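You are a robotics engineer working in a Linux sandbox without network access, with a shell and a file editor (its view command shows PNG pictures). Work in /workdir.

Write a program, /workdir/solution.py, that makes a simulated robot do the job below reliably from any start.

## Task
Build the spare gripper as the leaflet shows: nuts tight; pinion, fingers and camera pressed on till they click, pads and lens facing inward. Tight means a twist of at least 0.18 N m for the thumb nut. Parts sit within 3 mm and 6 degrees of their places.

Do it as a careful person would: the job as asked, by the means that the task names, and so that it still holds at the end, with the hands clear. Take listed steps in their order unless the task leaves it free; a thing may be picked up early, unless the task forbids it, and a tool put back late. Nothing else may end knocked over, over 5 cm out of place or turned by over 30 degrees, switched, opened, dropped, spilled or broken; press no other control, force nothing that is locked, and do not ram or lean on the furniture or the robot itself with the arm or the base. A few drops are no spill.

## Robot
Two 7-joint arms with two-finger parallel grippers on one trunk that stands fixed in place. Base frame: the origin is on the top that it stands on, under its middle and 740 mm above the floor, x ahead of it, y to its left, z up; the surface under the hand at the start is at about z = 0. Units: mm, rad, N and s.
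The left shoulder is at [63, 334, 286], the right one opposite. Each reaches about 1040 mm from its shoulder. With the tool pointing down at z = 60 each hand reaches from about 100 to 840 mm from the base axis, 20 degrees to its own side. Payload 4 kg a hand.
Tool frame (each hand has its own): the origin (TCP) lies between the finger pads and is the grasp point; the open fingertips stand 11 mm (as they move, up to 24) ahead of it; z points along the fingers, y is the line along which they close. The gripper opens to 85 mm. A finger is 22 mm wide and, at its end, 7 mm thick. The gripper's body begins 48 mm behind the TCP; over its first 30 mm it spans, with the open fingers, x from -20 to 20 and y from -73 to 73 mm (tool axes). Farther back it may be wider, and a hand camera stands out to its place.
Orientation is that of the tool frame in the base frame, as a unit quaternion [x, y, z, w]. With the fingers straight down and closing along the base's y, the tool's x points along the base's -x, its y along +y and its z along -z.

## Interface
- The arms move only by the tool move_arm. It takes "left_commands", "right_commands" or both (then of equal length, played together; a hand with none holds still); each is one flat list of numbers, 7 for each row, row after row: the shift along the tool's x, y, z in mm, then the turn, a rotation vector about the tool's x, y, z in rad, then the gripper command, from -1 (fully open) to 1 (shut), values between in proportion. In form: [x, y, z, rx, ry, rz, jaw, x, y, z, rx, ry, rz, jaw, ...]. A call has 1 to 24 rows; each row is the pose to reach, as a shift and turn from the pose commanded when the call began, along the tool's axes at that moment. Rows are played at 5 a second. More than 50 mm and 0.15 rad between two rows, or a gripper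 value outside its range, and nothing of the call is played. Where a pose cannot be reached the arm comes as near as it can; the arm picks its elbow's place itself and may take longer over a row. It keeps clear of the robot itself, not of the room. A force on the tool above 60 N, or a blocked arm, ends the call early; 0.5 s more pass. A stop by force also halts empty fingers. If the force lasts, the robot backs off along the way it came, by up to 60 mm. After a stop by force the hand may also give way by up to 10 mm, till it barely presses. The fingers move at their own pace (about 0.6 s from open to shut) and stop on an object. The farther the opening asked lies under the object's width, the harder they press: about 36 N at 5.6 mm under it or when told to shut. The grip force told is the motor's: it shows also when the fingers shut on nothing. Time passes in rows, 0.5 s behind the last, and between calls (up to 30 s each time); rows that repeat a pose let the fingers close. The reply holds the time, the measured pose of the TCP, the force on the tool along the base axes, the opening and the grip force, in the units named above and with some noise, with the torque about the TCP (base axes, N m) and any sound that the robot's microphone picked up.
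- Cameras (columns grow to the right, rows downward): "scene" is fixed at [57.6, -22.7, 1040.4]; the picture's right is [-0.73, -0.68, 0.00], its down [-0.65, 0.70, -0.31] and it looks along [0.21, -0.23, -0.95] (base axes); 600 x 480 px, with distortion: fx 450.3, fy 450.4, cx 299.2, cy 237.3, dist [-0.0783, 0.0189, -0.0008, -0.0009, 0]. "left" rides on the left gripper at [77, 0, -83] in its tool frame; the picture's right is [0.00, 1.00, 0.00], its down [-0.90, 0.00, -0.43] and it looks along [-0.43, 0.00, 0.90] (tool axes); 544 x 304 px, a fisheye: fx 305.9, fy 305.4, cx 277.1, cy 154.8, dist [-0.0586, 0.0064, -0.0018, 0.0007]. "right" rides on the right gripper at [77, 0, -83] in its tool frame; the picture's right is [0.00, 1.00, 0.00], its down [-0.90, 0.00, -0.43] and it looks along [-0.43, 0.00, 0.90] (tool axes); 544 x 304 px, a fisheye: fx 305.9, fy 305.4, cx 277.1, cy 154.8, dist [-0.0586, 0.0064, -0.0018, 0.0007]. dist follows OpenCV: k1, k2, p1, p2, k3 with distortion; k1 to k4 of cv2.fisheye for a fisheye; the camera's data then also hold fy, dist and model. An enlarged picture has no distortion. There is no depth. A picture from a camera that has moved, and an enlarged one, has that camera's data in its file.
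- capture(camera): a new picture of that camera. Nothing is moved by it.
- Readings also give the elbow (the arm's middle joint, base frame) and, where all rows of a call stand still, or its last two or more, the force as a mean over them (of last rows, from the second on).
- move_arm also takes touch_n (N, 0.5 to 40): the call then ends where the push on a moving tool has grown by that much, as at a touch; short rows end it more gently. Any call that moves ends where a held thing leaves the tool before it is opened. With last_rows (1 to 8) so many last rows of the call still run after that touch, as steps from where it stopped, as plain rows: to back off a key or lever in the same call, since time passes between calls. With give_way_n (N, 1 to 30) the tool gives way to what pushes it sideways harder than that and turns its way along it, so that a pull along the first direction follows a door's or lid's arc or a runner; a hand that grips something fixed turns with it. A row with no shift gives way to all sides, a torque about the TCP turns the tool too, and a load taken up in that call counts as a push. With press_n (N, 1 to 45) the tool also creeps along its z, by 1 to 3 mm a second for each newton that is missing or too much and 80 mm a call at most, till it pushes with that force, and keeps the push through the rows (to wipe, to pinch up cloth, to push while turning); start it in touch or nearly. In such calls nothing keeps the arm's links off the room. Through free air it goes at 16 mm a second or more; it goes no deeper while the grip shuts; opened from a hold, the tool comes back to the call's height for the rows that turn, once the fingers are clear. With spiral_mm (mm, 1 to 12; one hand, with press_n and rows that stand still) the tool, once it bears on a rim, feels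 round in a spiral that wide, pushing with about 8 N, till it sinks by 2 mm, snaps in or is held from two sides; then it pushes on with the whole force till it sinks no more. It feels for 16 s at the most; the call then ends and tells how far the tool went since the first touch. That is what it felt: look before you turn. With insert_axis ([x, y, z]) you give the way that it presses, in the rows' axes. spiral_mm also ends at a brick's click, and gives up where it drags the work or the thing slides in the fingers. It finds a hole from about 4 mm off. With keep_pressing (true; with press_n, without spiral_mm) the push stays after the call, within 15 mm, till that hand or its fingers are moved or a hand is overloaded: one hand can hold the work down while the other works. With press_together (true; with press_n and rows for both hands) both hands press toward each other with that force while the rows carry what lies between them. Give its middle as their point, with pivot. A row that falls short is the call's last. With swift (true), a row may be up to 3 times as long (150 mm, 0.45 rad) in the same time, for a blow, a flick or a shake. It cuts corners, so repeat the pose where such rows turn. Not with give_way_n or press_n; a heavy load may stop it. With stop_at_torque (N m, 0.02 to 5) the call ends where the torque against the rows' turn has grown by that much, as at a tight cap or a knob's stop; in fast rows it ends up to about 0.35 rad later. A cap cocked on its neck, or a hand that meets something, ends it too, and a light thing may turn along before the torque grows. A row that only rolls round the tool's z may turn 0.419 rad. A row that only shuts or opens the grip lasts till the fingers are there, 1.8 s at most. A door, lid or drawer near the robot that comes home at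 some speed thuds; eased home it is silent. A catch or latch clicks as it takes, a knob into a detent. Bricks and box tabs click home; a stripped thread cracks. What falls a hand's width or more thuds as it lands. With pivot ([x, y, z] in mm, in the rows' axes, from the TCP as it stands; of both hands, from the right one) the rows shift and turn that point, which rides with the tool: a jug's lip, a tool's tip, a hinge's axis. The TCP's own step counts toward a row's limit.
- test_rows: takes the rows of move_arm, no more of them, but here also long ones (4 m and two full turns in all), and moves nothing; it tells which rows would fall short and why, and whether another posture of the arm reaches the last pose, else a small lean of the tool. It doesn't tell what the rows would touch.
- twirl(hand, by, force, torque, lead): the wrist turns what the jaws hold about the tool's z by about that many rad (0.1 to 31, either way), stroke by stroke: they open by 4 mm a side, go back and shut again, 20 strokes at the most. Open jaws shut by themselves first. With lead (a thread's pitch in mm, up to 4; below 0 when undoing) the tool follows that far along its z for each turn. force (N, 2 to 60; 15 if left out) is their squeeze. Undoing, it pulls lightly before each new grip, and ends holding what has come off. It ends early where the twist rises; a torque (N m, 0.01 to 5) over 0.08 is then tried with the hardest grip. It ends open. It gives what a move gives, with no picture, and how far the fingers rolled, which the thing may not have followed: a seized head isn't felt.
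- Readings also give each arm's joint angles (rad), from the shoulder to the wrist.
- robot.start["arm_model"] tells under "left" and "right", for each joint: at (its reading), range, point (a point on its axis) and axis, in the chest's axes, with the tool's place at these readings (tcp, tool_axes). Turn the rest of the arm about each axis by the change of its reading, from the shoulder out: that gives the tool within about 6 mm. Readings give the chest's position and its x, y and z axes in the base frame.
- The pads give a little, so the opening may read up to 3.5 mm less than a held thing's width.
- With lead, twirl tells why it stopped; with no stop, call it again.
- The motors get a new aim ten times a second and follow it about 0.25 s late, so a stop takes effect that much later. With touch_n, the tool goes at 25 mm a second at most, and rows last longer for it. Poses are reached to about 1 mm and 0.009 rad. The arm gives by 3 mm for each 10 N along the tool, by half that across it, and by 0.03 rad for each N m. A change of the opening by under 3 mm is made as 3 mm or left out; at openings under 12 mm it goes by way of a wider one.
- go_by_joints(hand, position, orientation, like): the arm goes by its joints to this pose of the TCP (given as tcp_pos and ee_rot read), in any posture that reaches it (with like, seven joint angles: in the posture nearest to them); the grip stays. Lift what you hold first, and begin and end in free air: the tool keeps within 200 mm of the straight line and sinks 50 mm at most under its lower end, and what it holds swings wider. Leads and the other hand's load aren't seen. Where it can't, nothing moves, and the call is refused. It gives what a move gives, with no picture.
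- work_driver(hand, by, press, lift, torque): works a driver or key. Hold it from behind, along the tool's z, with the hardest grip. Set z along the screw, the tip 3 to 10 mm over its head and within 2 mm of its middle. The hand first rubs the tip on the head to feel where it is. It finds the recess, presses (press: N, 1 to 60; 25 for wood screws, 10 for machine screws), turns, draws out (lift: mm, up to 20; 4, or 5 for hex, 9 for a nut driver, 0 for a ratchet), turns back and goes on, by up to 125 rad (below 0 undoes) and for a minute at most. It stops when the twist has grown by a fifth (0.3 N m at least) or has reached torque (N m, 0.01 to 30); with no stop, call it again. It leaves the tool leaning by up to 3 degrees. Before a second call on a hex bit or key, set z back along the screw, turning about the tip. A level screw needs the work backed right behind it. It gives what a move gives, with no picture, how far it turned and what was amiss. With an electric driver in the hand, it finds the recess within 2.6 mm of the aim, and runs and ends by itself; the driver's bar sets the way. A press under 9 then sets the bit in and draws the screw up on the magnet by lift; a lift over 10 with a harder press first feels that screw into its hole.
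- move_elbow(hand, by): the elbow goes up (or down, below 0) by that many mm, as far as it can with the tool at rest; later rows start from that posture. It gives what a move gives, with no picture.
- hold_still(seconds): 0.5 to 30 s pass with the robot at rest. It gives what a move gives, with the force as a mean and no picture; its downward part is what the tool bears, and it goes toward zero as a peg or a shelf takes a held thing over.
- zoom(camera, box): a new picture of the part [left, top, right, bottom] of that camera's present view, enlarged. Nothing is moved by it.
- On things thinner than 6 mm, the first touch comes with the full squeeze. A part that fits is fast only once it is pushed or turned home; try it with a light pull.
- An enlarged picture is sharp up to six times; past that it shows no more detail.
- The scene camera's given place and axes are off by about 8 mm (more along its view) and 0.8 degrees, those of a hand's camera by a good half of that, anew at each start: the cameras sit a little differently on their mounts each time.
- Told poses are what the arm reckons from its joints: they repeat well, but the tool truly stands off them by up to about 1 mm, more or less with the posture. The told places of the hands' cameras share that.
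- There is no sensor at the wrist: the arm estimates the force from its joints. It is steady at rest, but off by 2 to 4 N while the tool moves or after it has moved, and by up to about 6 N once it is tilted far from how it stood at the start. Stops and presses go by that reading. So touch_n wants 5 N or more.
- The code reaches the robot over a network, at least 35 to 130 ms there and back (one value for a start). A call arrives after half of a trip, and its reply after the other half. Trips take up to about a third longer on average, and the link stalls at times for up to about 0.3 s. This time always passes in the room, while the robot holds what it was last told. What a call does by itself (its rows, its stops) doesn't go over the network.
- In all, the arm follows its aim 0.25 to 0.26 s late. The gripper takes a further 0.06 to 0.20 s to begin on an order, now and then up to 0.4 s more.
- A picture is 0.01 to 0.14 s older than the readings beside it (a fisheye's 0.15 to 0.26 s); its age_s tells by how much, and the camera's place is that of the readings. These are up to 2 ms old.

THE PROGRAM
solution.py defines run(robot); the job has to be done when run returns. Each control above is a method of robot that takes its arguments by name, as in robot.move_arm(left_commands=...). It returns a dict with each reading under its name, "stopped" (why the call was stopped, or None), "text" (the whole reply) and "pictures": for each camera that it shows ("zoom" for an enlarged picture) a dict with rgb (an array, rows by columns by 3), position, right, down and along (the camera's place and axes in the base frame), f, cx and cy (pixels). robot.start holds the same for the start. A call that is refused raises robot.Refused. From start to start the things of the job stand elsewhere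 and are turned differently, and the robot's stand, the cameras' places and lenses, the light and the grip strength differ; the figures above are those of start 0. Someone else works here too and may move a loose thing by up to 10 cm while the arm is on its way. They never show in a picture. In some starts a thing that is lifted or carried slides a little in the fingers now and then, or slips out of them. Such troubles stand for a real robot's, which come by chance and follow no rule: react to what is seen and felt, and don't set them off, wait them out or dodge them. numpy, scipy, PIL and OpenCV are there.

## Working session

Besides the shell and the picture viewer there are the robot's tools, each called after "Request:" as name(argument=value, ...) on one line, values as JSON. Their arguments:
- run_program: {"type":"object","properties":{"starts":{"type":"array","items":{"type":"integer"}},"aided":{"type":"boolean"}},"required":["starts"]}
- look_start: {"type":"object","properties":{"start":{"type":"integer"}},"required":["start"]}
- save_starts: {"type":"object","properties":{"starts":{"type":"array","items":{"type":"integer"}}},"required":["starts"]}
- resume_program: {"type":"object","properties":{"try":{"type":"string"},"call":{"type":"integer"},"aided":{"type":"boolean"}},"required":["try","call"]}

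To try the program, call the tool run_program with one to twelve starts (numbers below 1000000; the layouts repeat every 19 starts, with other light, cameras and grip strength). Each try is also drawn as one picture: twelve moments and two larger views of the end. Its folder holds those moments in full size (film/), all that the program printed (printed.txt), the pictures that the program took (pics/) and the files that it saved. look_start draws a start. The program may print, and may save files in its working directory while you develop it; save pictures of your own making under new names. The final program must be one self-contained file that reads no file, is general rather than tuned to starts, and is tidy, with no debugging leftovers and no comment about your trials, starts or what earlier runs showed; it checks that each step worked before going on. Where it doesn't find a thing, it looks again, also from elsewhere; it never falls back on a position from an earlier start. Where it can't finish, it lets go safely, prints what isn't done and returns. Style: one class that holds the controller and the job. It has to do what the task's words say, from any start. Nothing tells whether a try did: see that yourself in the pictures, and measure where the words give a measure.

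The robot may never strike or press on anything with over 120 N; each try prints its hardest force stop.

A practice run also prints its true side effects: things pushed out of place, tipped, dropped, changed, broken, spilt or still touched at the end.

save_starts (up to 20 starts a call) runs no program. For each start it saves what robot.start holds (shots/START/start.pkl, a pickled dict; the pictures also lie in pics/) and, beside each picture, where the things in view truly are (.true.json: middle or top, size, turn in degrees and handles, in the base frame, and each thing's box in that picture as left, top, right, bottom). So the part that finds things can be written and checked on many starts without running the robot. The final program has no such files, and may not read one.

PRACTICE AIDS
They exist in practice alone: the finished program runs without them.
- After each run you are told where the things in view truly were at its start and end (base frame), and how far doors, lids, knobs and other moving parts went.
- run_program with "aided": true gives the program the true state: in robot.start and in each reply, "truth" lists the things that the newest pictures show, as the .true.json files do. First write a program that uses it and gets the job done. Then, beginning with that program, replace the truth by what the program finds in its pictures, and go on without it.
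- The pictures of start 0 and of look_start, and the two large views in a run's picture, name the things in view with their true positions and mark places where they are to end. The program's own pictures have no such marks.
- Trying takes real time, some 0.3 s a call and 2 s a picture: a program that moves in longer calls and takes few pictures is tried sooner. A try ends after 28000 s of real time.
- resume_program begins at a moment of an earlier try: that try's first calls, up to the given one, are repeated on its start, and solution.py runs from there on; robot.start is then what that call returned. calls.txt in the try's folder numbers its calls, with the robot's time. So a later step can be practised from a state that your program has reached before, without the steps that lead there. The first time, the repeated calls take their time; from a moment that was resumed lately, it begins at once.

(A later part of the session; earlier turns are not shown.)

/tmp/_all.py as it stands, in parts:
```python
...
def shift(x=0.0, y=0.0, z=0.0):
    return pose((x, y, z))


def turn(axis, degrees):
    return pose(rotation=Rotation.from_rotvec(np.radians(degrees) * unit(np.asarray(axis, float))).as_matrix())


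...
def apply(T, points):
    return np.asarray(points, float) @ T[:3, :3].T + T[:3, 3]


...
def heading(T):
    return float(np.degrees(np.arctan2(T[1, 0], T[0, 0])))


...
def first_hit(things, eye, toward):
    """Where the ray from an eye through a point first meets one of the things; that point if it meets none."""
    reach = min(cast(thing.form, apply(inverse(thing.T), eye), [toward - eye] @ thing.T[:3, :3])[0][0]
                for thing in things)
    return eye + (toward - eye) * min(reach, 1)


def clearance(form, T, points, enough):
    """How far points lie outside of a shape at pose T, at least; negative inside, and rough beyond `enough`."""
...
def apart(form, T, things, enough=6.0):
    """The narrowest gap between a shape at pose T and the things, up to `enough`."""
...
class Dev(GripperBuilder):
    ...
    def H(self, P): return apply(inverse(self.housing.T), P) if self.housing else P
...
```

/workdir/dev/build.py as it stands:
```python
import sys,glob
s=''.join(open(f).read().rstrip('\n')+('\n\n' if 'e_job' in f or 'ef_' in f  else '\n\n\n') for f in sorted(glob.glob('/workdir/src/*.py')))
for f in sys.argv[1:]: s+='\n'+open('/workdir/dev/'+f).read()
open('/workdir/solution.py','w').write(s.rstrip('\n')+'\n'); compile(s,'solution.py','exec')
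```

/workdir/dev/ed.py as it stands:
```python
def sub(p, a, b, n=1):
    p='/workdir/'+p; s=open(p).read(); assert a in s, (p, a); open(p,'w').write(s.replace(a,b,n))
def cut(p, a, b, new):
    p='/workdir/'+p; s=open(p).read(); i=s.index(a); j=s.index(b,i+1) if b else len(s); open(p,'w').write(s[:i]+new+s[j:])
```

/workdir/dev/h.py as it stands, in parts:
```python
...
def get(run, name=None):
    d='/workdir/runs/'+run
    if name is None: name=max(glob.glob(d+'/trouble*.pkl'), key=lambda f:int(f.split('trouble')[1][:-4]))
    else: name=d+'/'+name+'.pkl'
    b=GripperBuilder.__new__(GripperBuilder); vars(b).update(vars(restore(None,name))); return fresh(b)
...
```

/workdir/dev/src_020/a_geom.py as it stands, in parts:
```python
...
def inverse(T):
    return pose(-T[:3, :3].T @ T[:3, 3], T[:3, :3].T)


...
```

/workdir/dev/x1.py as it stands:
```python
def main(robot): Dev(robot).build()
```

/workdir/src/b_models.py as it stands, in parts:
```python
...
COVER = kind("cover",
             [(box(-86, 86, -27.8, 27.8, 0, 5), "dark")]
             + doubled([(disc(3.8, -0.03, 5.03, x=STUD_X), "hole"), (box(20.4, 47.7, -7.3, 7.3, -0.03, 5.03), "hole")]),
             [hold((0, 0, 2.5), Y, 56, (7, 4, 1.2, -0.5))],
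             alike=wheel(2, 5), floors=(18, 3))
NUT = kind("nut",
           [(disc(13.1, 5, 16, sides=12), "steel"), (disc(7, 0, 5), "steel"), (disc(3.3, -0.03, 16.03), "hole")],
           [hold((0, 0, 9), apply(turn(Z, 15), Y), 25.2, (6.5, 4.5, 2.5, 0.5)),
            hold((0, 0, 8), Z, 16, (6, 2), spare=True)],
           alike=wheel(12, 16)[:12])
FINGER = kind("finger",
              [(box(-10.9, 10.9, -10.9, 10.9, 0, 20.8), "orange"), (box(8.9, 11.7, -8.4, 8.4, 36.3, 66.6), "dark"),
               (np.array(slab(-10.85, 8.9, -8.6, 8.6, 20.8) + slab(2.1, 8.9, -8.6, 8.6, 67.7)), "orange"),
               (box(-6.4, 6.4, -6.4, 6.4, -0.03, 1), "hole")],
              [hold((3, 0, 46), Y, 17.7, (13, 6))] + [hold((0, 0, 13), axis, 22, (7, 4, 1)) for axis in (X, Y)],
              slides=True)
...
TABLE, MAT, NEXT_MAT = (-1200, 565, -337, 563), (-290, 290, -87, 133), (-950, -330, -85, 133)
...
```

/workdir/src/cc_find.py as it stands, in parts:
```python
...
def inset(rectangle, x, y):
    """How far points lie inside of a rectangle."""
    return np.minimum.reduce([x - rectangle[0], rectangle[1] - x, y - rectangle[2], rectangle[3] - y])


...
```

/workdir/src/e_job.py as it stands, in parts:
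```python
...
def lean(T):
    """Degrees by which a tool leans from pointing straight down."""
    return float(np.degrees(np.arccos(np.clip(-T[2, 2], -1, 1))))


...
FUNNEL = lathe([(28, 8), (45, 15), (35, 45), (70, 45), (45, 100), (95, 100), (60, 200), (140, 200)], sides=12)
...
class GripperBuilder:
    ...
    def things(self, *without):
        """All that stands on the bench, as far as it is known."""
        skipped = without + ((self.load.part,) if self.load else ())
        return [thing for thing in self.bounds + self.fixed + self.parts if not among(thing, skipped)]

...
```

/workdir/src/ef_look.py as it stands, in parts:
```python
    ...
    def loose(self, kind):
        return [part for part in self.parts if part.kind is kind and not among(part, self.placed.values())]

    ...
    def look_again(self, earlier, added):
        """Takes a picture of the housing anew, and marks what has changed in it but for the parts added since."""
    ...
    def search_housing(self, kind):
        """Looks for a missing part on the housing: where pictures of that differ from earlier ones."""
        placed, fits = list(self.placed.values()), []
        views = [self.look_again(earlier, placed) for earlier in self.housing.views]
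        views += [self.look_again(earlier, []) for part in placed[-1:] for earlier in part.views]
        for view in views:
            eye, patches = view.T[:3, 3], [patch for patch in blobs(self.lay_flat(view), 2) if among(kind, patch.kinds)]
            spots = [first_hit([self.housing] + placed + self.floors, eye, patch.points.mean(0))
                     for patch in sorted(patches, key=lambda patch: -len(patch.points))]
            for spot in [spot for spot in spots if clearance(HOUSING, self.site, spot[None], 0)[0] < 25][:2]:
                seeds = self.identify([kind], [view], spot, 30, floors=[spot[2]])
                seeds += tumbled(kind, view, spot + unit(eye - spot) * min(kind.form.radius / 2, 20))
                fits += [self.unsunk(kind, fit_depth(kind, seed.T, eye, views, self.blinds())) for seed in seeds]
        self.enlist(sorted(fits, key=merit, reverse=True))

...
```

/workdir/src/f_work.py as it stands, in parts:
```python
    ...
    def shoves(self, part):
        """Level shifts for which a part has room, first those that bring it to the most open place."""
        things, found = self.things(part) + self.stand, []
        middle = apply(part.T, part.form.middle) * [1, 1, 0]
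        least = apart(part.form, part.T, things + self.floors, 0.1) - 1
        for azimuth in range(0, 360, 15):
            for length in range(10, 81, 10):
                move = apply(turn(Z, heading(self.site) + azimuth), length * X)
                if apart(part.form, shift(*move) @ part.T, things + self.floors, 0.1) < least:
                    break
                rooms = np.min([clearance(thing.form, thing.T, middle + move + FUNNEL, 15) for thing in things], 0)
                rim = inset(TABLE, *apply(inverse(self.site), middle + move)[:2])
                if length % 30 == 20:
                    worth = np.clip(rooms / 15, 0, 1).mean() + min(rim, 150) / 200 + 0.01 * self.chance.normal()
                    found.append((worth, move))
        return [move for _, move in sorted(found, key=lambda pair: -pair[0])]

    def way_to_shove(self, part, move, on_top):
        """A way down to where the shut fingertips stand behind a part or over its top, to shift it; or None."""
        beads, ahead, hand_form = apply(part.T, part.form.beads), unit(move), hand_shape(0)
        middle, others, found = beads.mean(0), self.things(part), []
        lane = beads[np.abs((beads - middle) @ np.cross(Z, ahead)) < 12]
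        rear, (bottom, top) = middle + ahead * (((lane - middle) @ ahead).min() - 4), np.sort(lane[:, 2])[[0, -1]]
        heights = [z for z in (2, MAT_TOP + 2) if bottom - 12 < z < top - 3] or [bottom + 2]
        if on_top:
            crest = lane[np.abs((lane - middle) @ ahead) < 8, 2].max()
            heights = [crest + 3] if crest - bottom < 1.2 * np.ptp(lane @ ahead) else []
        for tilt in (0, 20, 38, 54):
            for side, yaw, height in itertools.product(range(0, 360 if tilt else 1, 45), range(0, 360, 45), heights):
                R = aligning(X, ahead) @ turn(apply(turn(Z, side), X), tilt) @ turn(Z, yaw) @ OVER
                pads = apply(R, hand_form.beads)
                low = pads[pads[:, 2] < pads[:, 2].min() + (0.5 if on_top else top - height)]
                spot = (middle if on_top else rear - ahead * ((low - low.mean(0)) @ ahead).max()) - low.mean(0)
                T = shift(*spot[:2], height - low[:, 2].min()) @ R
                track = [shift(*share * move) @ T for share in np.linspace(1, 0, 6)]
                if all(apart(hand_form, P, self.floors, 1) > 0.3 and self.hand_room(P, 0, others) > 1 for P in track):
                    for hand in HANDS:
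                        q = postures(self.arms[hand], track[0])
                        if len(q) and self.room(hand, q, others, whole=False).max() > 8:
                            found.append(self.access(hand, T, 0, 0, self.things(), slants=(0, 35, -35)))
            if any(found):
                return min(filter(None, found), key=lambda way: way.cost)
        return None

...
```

```bash
cd /workdir; python - <<'E'
exec(open('dev/ed.py').read())
sub('src/f_work.py','''            crest = lane[np.abs((lane - middle) @ ahead) < 8, 2].max()
''','''            crest = first_hit([part], middle + 100 * Z, middle)[2]
            crest = lane[np.abs((lane - middle) @ ahead) < 8, 2].max(initial=crest)
''')
sub('src/ef_look.py','''        views += [self.look_again(earlier, []) for part in placed[-1:] for earlier in part.views]
''','''        for part in [part for part in placed if part.kind is not kind][-1:]:
            views += [self.look_again(earlier, [twin for twin in placed if twin.kind is kind]) for earlier in part.views]
''')
E
for s in 6 4 10 7; do echo "== $s"; grep -v '^  #' runs/044_start$s/log.txt | grep -v '^fit\|^left\|^changed\|^SAVED\|^route\|^load\|^survey\|^calib' | tail -28 | cut -c1-190; done
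```

```text
== 6
SEARCHED lacking
ident 91 [178.  89.  15.] ['motor', 'cover'] cover 0.90/240 cover 0.88/227 cover 0.86/156 TRUE [0.1 0.3 0.8] tilt 0 cpu 1.47
ident 92 [ -37. -219.   15.] ['motor', 'rack', 'cover', 'nut', 'camera'] rack 0.90/155 rack 0.53/9 cover -1.21/-0 TRUE [ 0.3 -0.1 -1.3] tilt 0 cpu 2.87
ident 93 [ 172. -112.   15.] ['motor', 'rack', 'cover', 'nut', 'camera'] camera 0.89/56 camera 0.54/6 motor 0.54/5 TRUE [ 0.1  0.  -1.5] tilt 0 cpu 2.29
ident 94 [-147.   -8.   15.] ['motor', 'rack', 'cover', 'nut', 'camera'] nut 0.89/38 nut 0.50/-1 cover -0.12/-28 TRUE [ 0.4 -1.   1.5] tilt 0 cpu 2.51
ident 96 [ 46. 203.  15.] ['rack', 'nut', 'camera'] rack 0.82/94 rack 0.59/33 camera 0.51/1 TRUE [ 1.3  0.6 -3.7] tilt 0 cpu 1.67
ident 97 [-11. 126.  15.] ['finger'] finger 0.87/102 finger 0.46/-6 TRUE [-0.8  0.7 -4.5] tilt 93 cpu 0.68
ident 98 [-11. -61.  15.] ['motor', 'cover', 'nut', 'camera'] motor 0.46/-10 nut 0.32/-10 nut 0.10/-11 TRUE [27.4 12.9 43.3] tilt 47 cpu 2.83
ident 99 [-241.   83.   15.] ['pinion'] pinion 0.90/134 pinion 0.48/-4 TRUE [ 0.7 -0.4  0.7] tilt 0 cpu 0.65
ident 100 [-130.  181.   15.] ['rack', 'nut', 'camera'] nut 0.95/63 nut 0.73/30 camera -0.03/-70 TRUE [0.4 0.1 0. ] tilt 0 cpu 1.10
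ident 103 [305. -77.  15.] ['finger'] finger 0.89/129 finger 0.46/-10 TRUE [ 0.9 -0.5  0.7] tilt 97 cpu 0.74
ident 104 [324. -67.  15.] ['motor', 'cover', 'camera'] camera 0.34/-34 camera 0.33/-34 cover 0.25/-34 TRUE [-127.2   65.    -5.8] tilt 0 cpu 2.07
ident 105 [189. -89.  15.] ['motor', 'cover'] cover -1.21/-0 cover -1.21/-0 cover -1.21/-0 TRUE [242.9 160.1   3.7] tilt 0 cpu 0.81
ident 108 [ 74. 542.  15.] ['motor', 'cover'] cover 0.52/5 cover 0.14/-44 motor 0.10/-105 TRUE [-223.  -422.7  -21.1] tilt 0 cpu 1.45
ident 111 [321. -64.  15.] ['motor', 'cover'] motor 0.33/-46 motor 0.26/-52 cover 0.04/-63 TRUE [-186.   265.2   42.5] tilt 47 cpu 1.39
ident 112 [206.  27.  15.] ['bracket'] bracket 0.94/61 bracket 0.93/61 bracket 0.77/29 TRUE [ 1.4 -1.4  2.8] tilt 0 cpu 0.71
ident 119 [-55.  91.  15.] ['motor', 'cover', 'camera'] camera 0.58/8 camera 0.58/6 motor 0.33/-15 TRUE [  21.6 -287.6   -9.1] tilt 0 cpu 2.53
ident 122 [-394.  245.   15.] ['motor', 'cover', 'nut'] nut -0.34/-0 nut -1.08/-0 cover -0.44/-23 TRUE [ 176.5 -237.1   -6. ] tilt 0 cpu 1.37
ident 123 [-11. 148.  15.] ['motor', 'cover'] motor 0.37/-34 motor 0.36/-39 cover -0.07/-122 TRUE [ -88.4 -113.3   55.8] tilt 47 cpu 1.08
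ident 126 [-952.  537.   15.] ['motor', 'rack', 'cover', 'nut', 'camera'] nut 0.22/-22 camera 0.27/-35 camera 0.23/-37 TRUE [ 271.6 -801.8   -6.1] tilt 0 cpu 2.62
ident 128 [181. 540.  15.] ['motor', 'cover'] motor -1.21/-0 motor -1.20/-0 cover -1.21/-0 TRUE [-568.1 -172.1   49.3] tilt 47 cpu 1.05
ident 132 [439. 532.  15.] ['motor', 'cover', 'nut', 'camera'] nut 0.28/-15 nut 0.18/-17 camera 0.26/-33 TRUE [-610.7   85.9   -8.8] tilt 0 cpu 2.79
ident 133 [359. 467.  15.] ['motor', 'cover', 'nut'] motor -1.21/-0 motor -1.21/-0 nut -1.09/-0 TRUE [-555.7  -95.    55.9] tilt 47 cpu 1.84
ident 134 [364. 437.  15.] ['motor', 'cover', 'nut'] motor -1.20/-0 motor -1.21/-0 nut -1.09/-0 TRUE [-534.9  -61.3   55.9] tilt 47 cpu 1.61
ident 138 [296. -48.  15.] ['motor', 'cover', 'nut', 'camera'] cover -1.21/-0 cover -1.21/-0 nut 0.31/-6 TRUE [151.2  91.5 -43.4] tilt 0 cpu 1.83
ident 140 [ -5. 150.  15.] ['motor', 'cover'] cover 0.39/-50 cover 0.09/-75 motor 0.04/-205 TRUE [ 118.3 -208.6   -9.8] tilt 0 cpu 1.07
TROUBLE motor: no motor was found
real 1684.31 292.11
== 4
SEARCH nut
ident 101 [ 23. -21.  43.] ['nut']  cpu 0.10
ident 103 [16. 31. 18.] ['nut'] nut 0.69/17 nut 0.61/11 TRUE [-0.7 -1.   8.9] tilt 91 cpu 0.57
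SEARCHED found
ident 105 [14. 34. 35.] ['nut'] nut -1.09/-0 nut -1.09/-0 TRUE [-35.6  40.2  20.9] tilt 91 cpu 0.68
LOCATED nut [13.61 35.67 33.68] tilt 92 TRUE [-0.5 -0.3 -2.2] tilt 91
SHOVE nut [13.61 35.67 33.68]
SHOVED True [-6.65 35.65 33.67]
ident 109 [-6. 34. 34.] ['nut'] nut -1.09/-0 nut -1.09/-0 TRUE [-20.4  -5.1 113.8] tilt 91 cpu 0.66
SEARCH nut
ident 115 [ 23. -21.  45.] ['nut']  cpu 0.07
ident 117 [16. 31. 18.] ['nut'] nut 0.60/12 nut 0.57/8 TRUE [-1.7 -2.   2.4] tilt 91 cpu 0.57
SEARCHED found
ident 119 [13. 34. 35.] ['nut'] nut -1.09/-0 nut -1.09/-0 TRUE [-11.6   3.1 175.8] tilt 91 cpu 0.67
LOCATED nut [13.73 35.3  32.61] tilt 92 TRUE [-0.1 -0.2 -1.1] tilt 91
SHOVE nut [13.73 35.3  32.61]
SHOVED False [13.73 35.3  32.61]
TROUBLE first nut: no way to grip the nut
SEARCH nut
ident 125 [ 23. -21.  45.] ['nut']  cpu 0.08
ident 127 [15. 28. 23.] ['nut'] nut 0.79/33 nut 0.57/7 TRUE [ 0.3 -1.2 -3.1] tilt 91 cpu 0.44
SEARCHED found
ident 129 [13. 35. 38.] ['nut'] nut -0.61/-0 TRUE [-37.3  30.   46.9] tilt 91 cpu 0.50
LOCATED nut [13.79 35.41 33.12] tilt 92 TRUE [-0.2 -0.2 -1.6] tilt 91
SHOVE nut [13.79 35.41 33.12]
SHOVED False [13.79 35.41 33.12]
TROUBLE first nut: no way to grip the nut
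real 1504.44 242.35
== 10
ident 238 [-162. -158.   28.] ['finger'] finger 0.81/174 finger 0.23/-154 TRUE [-0.4  0.  -0.3] tilt 0 cpu 1.16
LOCATED finger [-160.05 -160.51   35.28] tilt 0 TRUE [-0.4  0.  -0.3] tilt 0
plan 0.47 left leans 0.17 0.07 w 17.70 gc 0.00 hov 75 to [34.71 -0.34 78.  ] cpu 0.07
DROPPED second finger [-19  38  33]/92 [-35   1 113]/0
TROUBLE second finger: dropped
SEARCH finger
ident 246 [-22.  36.  18.] ['finger'] finger 0.94/94 finger 0.71/55 TRUE [ 0.6 -0.5  2.2] tilt 92 cpu 0.57
ident 248 [-7. 45. 18.] ['finger'] finger 0.88/66 finger 0.84/60 TRUE [-2.3 -0.8  2.7] tilt 92 cpu 0.57
ident 250 [-17.  47.  18.] ['finger'] finger 0.60/10 finger 0.50/-0 TRUE [-0.6 -1.1  4.6] tilt 92 cpu 0.50
ident 252 [-14.  35.  18.] ['finger'] finger 0.94/85 finger 0.72/61 TRUE [-1.  -2.2 -2.9] tilt 92 cpu 0.53
SEARCHED found
ident 253 [-11.  38.  30.] ['finger'] finger 0.28/-98 finger -0.03/-206 TRUE [-27.6  -6.2 -11.4] tilt 92 cpu 1.04
LOCATED finger [-18.64  38.94  32.82] tilt 93 TRUE [-0.4 -0.4 -0. ] tilt 92
SHOVE finger [-18.64  38.94  32.82]
SHOVED False [-18.64  38.94  32.82]
TROUBLE second finger: no way to grip the finger
SEARCH finger
ident 259 [-23.  35.  18.] ['finger'] finger 0.94/97 finger 0.71/65 TRUE [ 0.  -0.2  1.1] tilt 92 cpu 0.56
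ident 261 [-7. 45. 18.] ['finger'] finger 0.91/63 finger 0.79/56 TRUE [-2.7 -0.8  3.2] tilt 92 cpu 0.56
ident 263 [-18.  47.  18.] ['finger'] finger 0.48/-3 finger 0.46/-4 TRUE [-3.3 -4.4  4.5] tilt 92 cpu 0.58
ident 265 [-14.  35.  18.] ['finger'] finger 0.92/84 finger 0.70/56 TRUE [-0.8 -2.5 -3.3] tilt 92 cpu 0.57
SEARCHED found
ident 266 [-11.  38.  30.] ['finger'] finger -0.03/-313 finger -0.13/-367 TRUE [-0.7 -0.8 -1. ] tilt 92 cpu 1.33
LOCATED finger [-18.72  38.85  32.83] tilt 93 TRUE [-0.3 -0.4 -0.1] tilt 92
SHOVE finger [-18.72  38.85  32.83]
SHOVED False [-18.72  38.85  32.83]
TROUBLE second finger: no way to grip the finger
real 3130.60 652.74
== 7
LOCATED cover [95.33 54.54 27.04] tilt 12 TRUE [ 0.9 -0.   1. ] tilt 12
SHOVE cover [95.33 54.54 27.04]
TROUBLE cover: zero-size array to reduction operation maximum which has no identity
Traceback (most recent call last):
  File "solution.py", line 2180, in attempt
    action(*arguments)
    ~~~~~~^^^^^^^^^^^^
  File "solution.py", line 2371, in do
    super().do(step); self.left_tries = 5
    ~~~~~~~~~~^^^^^^
  File "solution.py", line 2109, in do
    self.begun, off = self.fit_part(step), np.zeros(3)
                      ~~~~~~~~~~~~~^^^^^^
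  File "solution.py", line 2087, in fit_part
    if not plan and self.shove(part):
                    ~~~~~~~~~~^^^^^^
  File "solution.py", line 2293, in shove
    log('SHOVE', part.kind.name, self.H(apply(part.T, part.form.middle))); r = super().shove(part); log('SHOVED', r, self.H(apply(part.T, part.form.middle))); builtins.print('#%d shove' % se
                                                                               ~~~~~~~~~~~~~^^^^^^
  File "solution.py", line 1964, in shove
    way = self.way_to_shove(part, move, on_top)
  File "solution.py", line 1942, in way_to_shove
    crest = lane[np.abs((lane - middle) @ ahead) < 8, 2].max()
ValueError: zero-size array to reduction operation maximum which has no identity

real 1356.34 254.74
```

```bash
cd /workdir; ls runs/044_start4/*.pkl runs/044_start10/*.pkl runs/044_start7/*.pkl runs/044_start6/*.pkl | grep -i 'noplan\|search'; cat > /tmp/t24.py <<'E'
exec(open('/workdir/dev/h.py').read())
print=builtins.print
for run,kind in (('044_start4',NUT),('044_start10',FINGER),('044_start7',COVER)):
    fs=sorted(glob.glob('/workdir/runs/%s/noplan*.pkl'%run), key=lambda f:int(f.split('noplan')[1][:-4]))
    b=get(run,os.path.basename(fs[-1])[:-4]); b.failed=[]; b.shunned=[]
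    p=min(b.loose(kind),key=lambda p:np.linalg.norm(p.T[:3,3]-b.site[:3,3]))
    print(run,(inverse(b.housing.T)@p.T).round(2))
    print('gap',apart(p.form,p.T,b.things(p)+b.floors,.1))
    M=b.shoves(p); print([tuple((m@b.site[:3,:3]).round()[:2]) for m in M][:20])
    t=time.process_time()
    for m,top in itertools.product(M[:10],(False,True)):
        w=b.way_to_shove(p,m,top)
        if w: print('way',(m@b.site[:3,:3]).round(),top,lean(w.T),b.H(w.T[:3,3])); break
    print(time.process_time()-t)
E
export OMP_NUM_THREADS=1 OPENBLAS_NUM_THREADS=1; python /tmp/t24.py 2>&1 | sed 's/np.float64//g'
```

```text
runs/044_start10/noplan1138.pkl
runs/044_start10/noplan1162.pkl
runs/044_start10/noplan685.pkl
runs/044_start10/noplan760.pkl
runs/044_start10/noplan810.pkl
runs/044_start10/noplan863.pkl
runs/044_start10/noplan962.pkl
runs/044_start10/search1111.pkl
runs/044_start10/search1140.pkl
runs/044_start10/search565.pkl
runs/044_start10/search654.pkl
runs/044_start10/search728.pkl
runs/044_start10/search784.pkl
runs/044_start10/search827.pkl
runs/044_start10/search983.pkl
runs/044_start4/noplan378.pkl
runs/044_start4/noplan415.pkl
runs/044_start4/noplan439.pkl
runs/044_start4/search270.pkl
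runs/044_start4/search356.pkl
runs/044_start4/search393.pkl
runs/044_start4/search417.pkl
runs/044_start4/search85.pkl
runs/044_start6/search116.pkl
runs/044_start6/search133.pkl
runs/044_start6/search275.pkl
runs/044_start7/noplan300.pkl
runs/044_start7/noplan314.pkl
runs/044_start7/noplan329.pkl
runs/044_start7/noplan337.pkl
runs/044_start7/search160.pkl
runs/044_start7/search278.pkl
044_start4 [[ 0.04  0.93 -0.36 16.63]
 [ 0.04  0.35  0.93 27.94]
 [ 1.   -0.05 -0.03 33.35]
 [ 0.    0.    0.    1.  ]]
gap 0.1
[((69.0), (40.0)), ((77.0), (21.0)), ((43.0), (25.0)), ((48.0), (13.0)), ((17.0), (10.0)), ((19.0), (5.0)), ((-20.0), (-0.0))]
12.608780661
044_start10 [[ 0.03 -0.06 -1.   15.02]
 [-0.21 -0.98  0.05 37.24]
 [-0.98  0.21 -0.05 34.76]
 [ 0.    0.    0.    1.  ]]
gap 0.1
[]
1.1949999999316674e-05
044_start7 [[-0.94 -0.26  0.21 94.8 ]
 [ 0.27 -0.96 -0.01 54.56]
 [ 0.21  0.05  0.98 24.6 ]
 [ 0.    0.    0.    1.  ]]
gap -0.610834813206778
[((48.0), (13.0)), ((20.0), (0.0)), ((19.0), (5.0)), ((19.0), (-5.0))]
Traceback (most recent call last):
  File "/tmp/t24.py", line 13, in <module>
    if w: print('way',(m@b.site[:3,:3]).round(),top,lean(w.T),b.H(w.T[:3,3])); break
                                                              ^^^
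AttributeError: 'GripperBuilder' object has no attribute 'H'
```

```bash
cd /workdir; python - <<'E'
exec(open('dev/ed.py').read())
cut('src/f_work.py','''        least = apart(part.form, part.T, things + self.floors, 0.1) - 1
''','''        return [move for _, move in sorted''','''        lying = apart(part.form, part.T, things + self.floors, 0.1)
        for azimuth in range(0, 360, 15):
            graze = 0.0
            for length in range(10, 81, 10):
                move = apply(turn(Z, heading(self.site) + azimuth), length * X)
                graze = max(graze, lying - 1 - apart(part.form, shift(*move) @ part.T, things + self.floors, 0.1))
                if graze > 3:
                    break
                rooms = np.min([clearance(thing.form, thing.T, middle + move + FUNNEL, 15) for thing in things], 0)
                rim = inset(TABLE, *apply(inverse(self.site), middle + move)[:2])
                if length % 30 == 20:
                    worth = np.clip(rooms / 15, 0, 1).mean() + min(rim, 150) / 200 - graze / 10
                    found.append((worth + 0.01 * self.chance.normal(), move))
''')
E
sed -i 's/b.H(w.T\[:3,3\])/apply(inverse(b.site),w.T[:3,3])/' /tmp/t24.py
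export OMP_NUM_THREADS=1 OPENBLAS_NUM_THREADS=1; python /tmp/t24.py 2>&1 | sed 's/np.float64//g'
```

```text
044_start4 [[ 0.04  0.93 -0.36 16.63]
 [ 0.04  0.35  0.93 27.94]
 [ 1.   -0.05 -0.03 33.35]
 [ 0.    0.    0.    1.  ]]
gap 0.1
[((69.0), (40.0)), ((77.0), (21.0)), ((43.0), (25.0)), ((48.0), (13.0)), ((57.0), (57.0)), ((17.0), (10.0)), ((19.0), (5.0)), ((80.0), (0.0)), ((40.0), (69.0)), ((-20.0), (-0.0)), ((-19.0), (5.0)), ((35.0), (35.0)), ((25.0), (43.0)), ((50.0), (0.0)), ((-80.0), (-0.0)), ((20.0), (0.0)), ((-50.0), (-0.0)), ((14.0), (14.0)), ((-19.0), (-5.0)), ((-17.0), (10.0))]
18.340644841
044_start10 [[ 0.03 -0.06 -1.   15.02]
 [-0.21 -0.98  0.05 37.24]
 [-0.98  0.21 -0.05 34.76]
 [ 0.    0.    0.    1.  ]]
gap 0.1
[((-80.0), (-0.0)), ((-20.0), (-0.0)), ((-50.0), (-0.0)), ((80.0), (0.0)), ((50.0), (0.0)), ((-19.0), (5.0)), ((20.0), (0.0)), ((19.0), (5.0))]
way [20.  0. -0.] False 38.00000000000001 [-175.11   31.89   34.5 ]
9.733911912
044_start7 [[-0.94 -0.26  0.21 94.8 ]
 [ 0.27 -0.96 -0.01 54.56]
 [ 0.21  0.05  0.98 24.6 ]
 [ 0.    0.    0.    1.  ]]
gap -0.610834813206778
[((48.0), (13.0)), ((43.0), (25.0)), ((20.0), (0.0)), ((40.0), (69.0)), ((19.0), (-5.0)), ((21.0), (77.0)), ((35.0), (35.0)), ((19.0), (5.0)), ((13.0), (48.0)), ((25.0), (43.0)), ((50.0), (0.0)), ((5.0), (19.0)), ((17.0), (10.0)), ((10.0), (17.0)), ((14.0), (14.0)), ((-0.0), (80.0)), ((-0.0), (50.0)), ((-17.0), (10.0)), ((-19.0), (5.0)), ((-0.0), (20.0))]
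way [48. 13. -0.] True 0.0 [95.21 54.46 57.  ]
1.2667332780000002
```

```bash
cd /workdir; python - <<'E'
exec(open('dev/ed.py').read())
sub('src/f_work.py','''@ ahead) < 8, 2].max(initial=crest)''','''@ ahead) < 13, 2].max(initial=crest)''')
sub('src/f_work.py','''                pads = apply(R, hand_form.beads)
''','''                pads = apply(R, hand_form.beads[hand_form.beads[:, 2] > -15])
''')
E
export OMP_NUM_THREADS=1 OPENBLAS_NUM_THREADS=1; python /tmp/t24.py 2>&1 | sed 's/np.float64//g' | grep -v '^ \[\|^\[(('; grep -v '^  #' runs/044_start6/log.txt | grep -v '^fit\|^left\|^SAVED\|^route\|^load\|^survey\|^calib' | sed -n '/DROPPED/,$p' | grep -A12 'SEARCH motor' | cut -c1-170 | head -60
```

```text
044_start4 [[ 0.04  0.93 -0.36 16.63]
gap 0.1
18.593985531
044_start10 [[ 0.03 -0.06 -1.   15.02]
gap 0.1
way [19.  5. -0.] True 53.99999999999999 [-6.73 49.1  71.87]
12.494614313
044_start7 [[-0.94 -0.26  0.21 94.8 ]
gap -0.610834813206778
way [48. 13. -0.] True 0.0 [95.21 54.46 57.  ]
1.0094082580000006
SEARCH motor
changed 28
ident 29 [-17. -36.  18.] ['motor'] motor 0.57/19 motor 0.56/14 TRUE [ 8.9 14.1 40.6] tilt 47 cpu 0.65
ident 30 [13. 45. 18.] ['motor'] motor 0.43/-18 motor 0.36/-27 TRUE [-6.  -1.5 49.5] tilt 47 cpu 0.71
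changed 31
ident 32 [-17.  14.  24.] ['motor'] motor 0.51/4 motor 0.40/-35 TRUE [ -4.7 -15.1  31. ] tilt 47 cpu 0.65
ident 33 [23. 24. 69.] ['motor'] motor 0.60/36 motor 0.50/-2 TRUE [  0.6  11.6 -15.5] tilt 47 cpu 0.80
SEARCHED found
ident 34 [ 14. -16.  63.] ['motor'] motor 0.46/-29 motor 0.35/-91 TRUE [-4.6  5.3  3.8] tilt 47 cpu 1.74
SEARCH motor
changed 38
ident 39 [-17. -35.  18.] ['motor'] motor 0.55/15 motor 0.43/-13 TRUE [ 7.6 15.2 39.3] tilt 47 cpu 0.62
ident 40 [14. 45. 18.] ['motor'] motor 0.53/10 motor 0.54/10 TRUE [-13.2 -16.9  39.6] tilt 47 cpu 0.69
changed 41
ident 42 [-17.  14.  24.] ['motor'] motor 0.51/2 motor 0.37/-40 TRUE [ -1.9 -15.3  31.8] tilt 47 cpu 0.66
ident 43 [23. 24. 69.] ['motor'] motor 0.61/38 motor 0.47/-12 TRUE [  0.2  11.3 -14.7] tilt 47 cpu 0.77
SEARCHED lacking
ident 46 [-11. -62.  15.] ['motor', 'cover', 'camera'] motor 0.46/-7 motor 0.43/-15 camera 0.40/-25 TRUE [28.9 12.8 48.1] tilt 47 cpu 2.49
ident 49 [320. -65.  15.] ['motor', 'cover'] motor 0.31/-48 motor 0.27/-61 cover 0.01/-67 TRUE [-180.3  258.4   54.5] tilt 47 cpu 1.47
ident 52 [321. -56.  15.] ['motor', 'cover', 'nut', 'camera'] nut 0.27/-6 nut 0.18/-7 camera 0.38/-21 TRUE [-253.8  350.1   -0.1] tilt 0 cpu 2.55
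ident 58 [  63. -213.   15.] ['motor', 'cover'] cover -0.59/-0 cover -0.58/-0 motor -0.02/-27 TRUE [257.4  82.  -21.3] tilt 0 cpu 1.68
ident 60 [294. -47.  15.] ['motor', 'cover', 'nut', 'camera'] cover -1.21/-0 cover -1.21/-0 cover -1.21/-0 TRUE [107.6 227.7   3.8] tilt 0 cpu 1.94
--
SEARCH motor
changed 84
ident 85 [-17. -36.  18.] ['motor'] motor 0.57/21 motor 0.48/-8 TRUE [ 7.5 15.2 39.1] tilt 47 cpu 0.59
ident 86 [14. 45. 18.] ['motor'] motor 0.53/11 motor 0.43/-19 TRUE [-14.7 -16.5  37.9] tilt 47 cpu 0.59
changed 87
ident 88 [-18.  14.  24.] ['motor'] motor 0.52/7 motor 0.44/-21 TRUE [ -0.1 -16.5  31.7] tilt 47 cpu 0.60
ident 89 [ 7. 51. 30.] ['motor'] motor 0.52/6 motor 0.46/-13 TRUE [-8.8 -8.4 29.8] tilt 47 cpu 0.62
SEARCHED lacking
ident 91 [178.  89.  15.] ['motor', 'cover'] cover 0.90/240 cover 0.88/227 cover 0.86/156 TRUE [0.1 0.3 0.8] tilt 0 cpu 1.47
ident 92 [ -37. -219.   15.] ['motor', 'rack', 'cover', 'nut', 'camera'] rack 0.90/155 rack 0.53/9 cover -1.21/-0 TRUE [ 0.3 -0.1 -1.3] tilt 0 cpu 2.87
ident 93 [ 172. -112.   15.] ['motor', 'rack', 'cover', 'nut', 'camera'] camera 0.89/56 camera 0.54/6 motor 0.54/5 TRUE [ 0.1  0.  -1.5] tilt 0 cpu 2.29
ident 94 [-147.   -8.   15.] ['motor', 'rack', 'cover', 'nut', 'camera'] nut 0.89/38 nut 0.50/-1 cover -0.12/-28 TRUE [ 0.4 -1.   1.5] tilt 0 cpu 2.51
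ident 96 [ 46. 203.  15.] ['rack', 'nut', 'camera'] rack 0.82/94 rack 0.59/33 camera 0.51/1 TRUE [ 1.3  0.6 -3.7] tilt 0 cpu 1.67
```

```bash
cd /workdir; python dev/build.py; awk 'length>120{print FILENAME": "FNR}' solution.py; python -m pyflakes solution.py 2>&1 | head; cp solution.py dev/clean_045.py; rm -rf dev/src_045; cp -r src dev/src_045; python dev/build.py devrun.py x1.py
```

```text
solution.py: 1676
python3.13: No module named pyflakes
```

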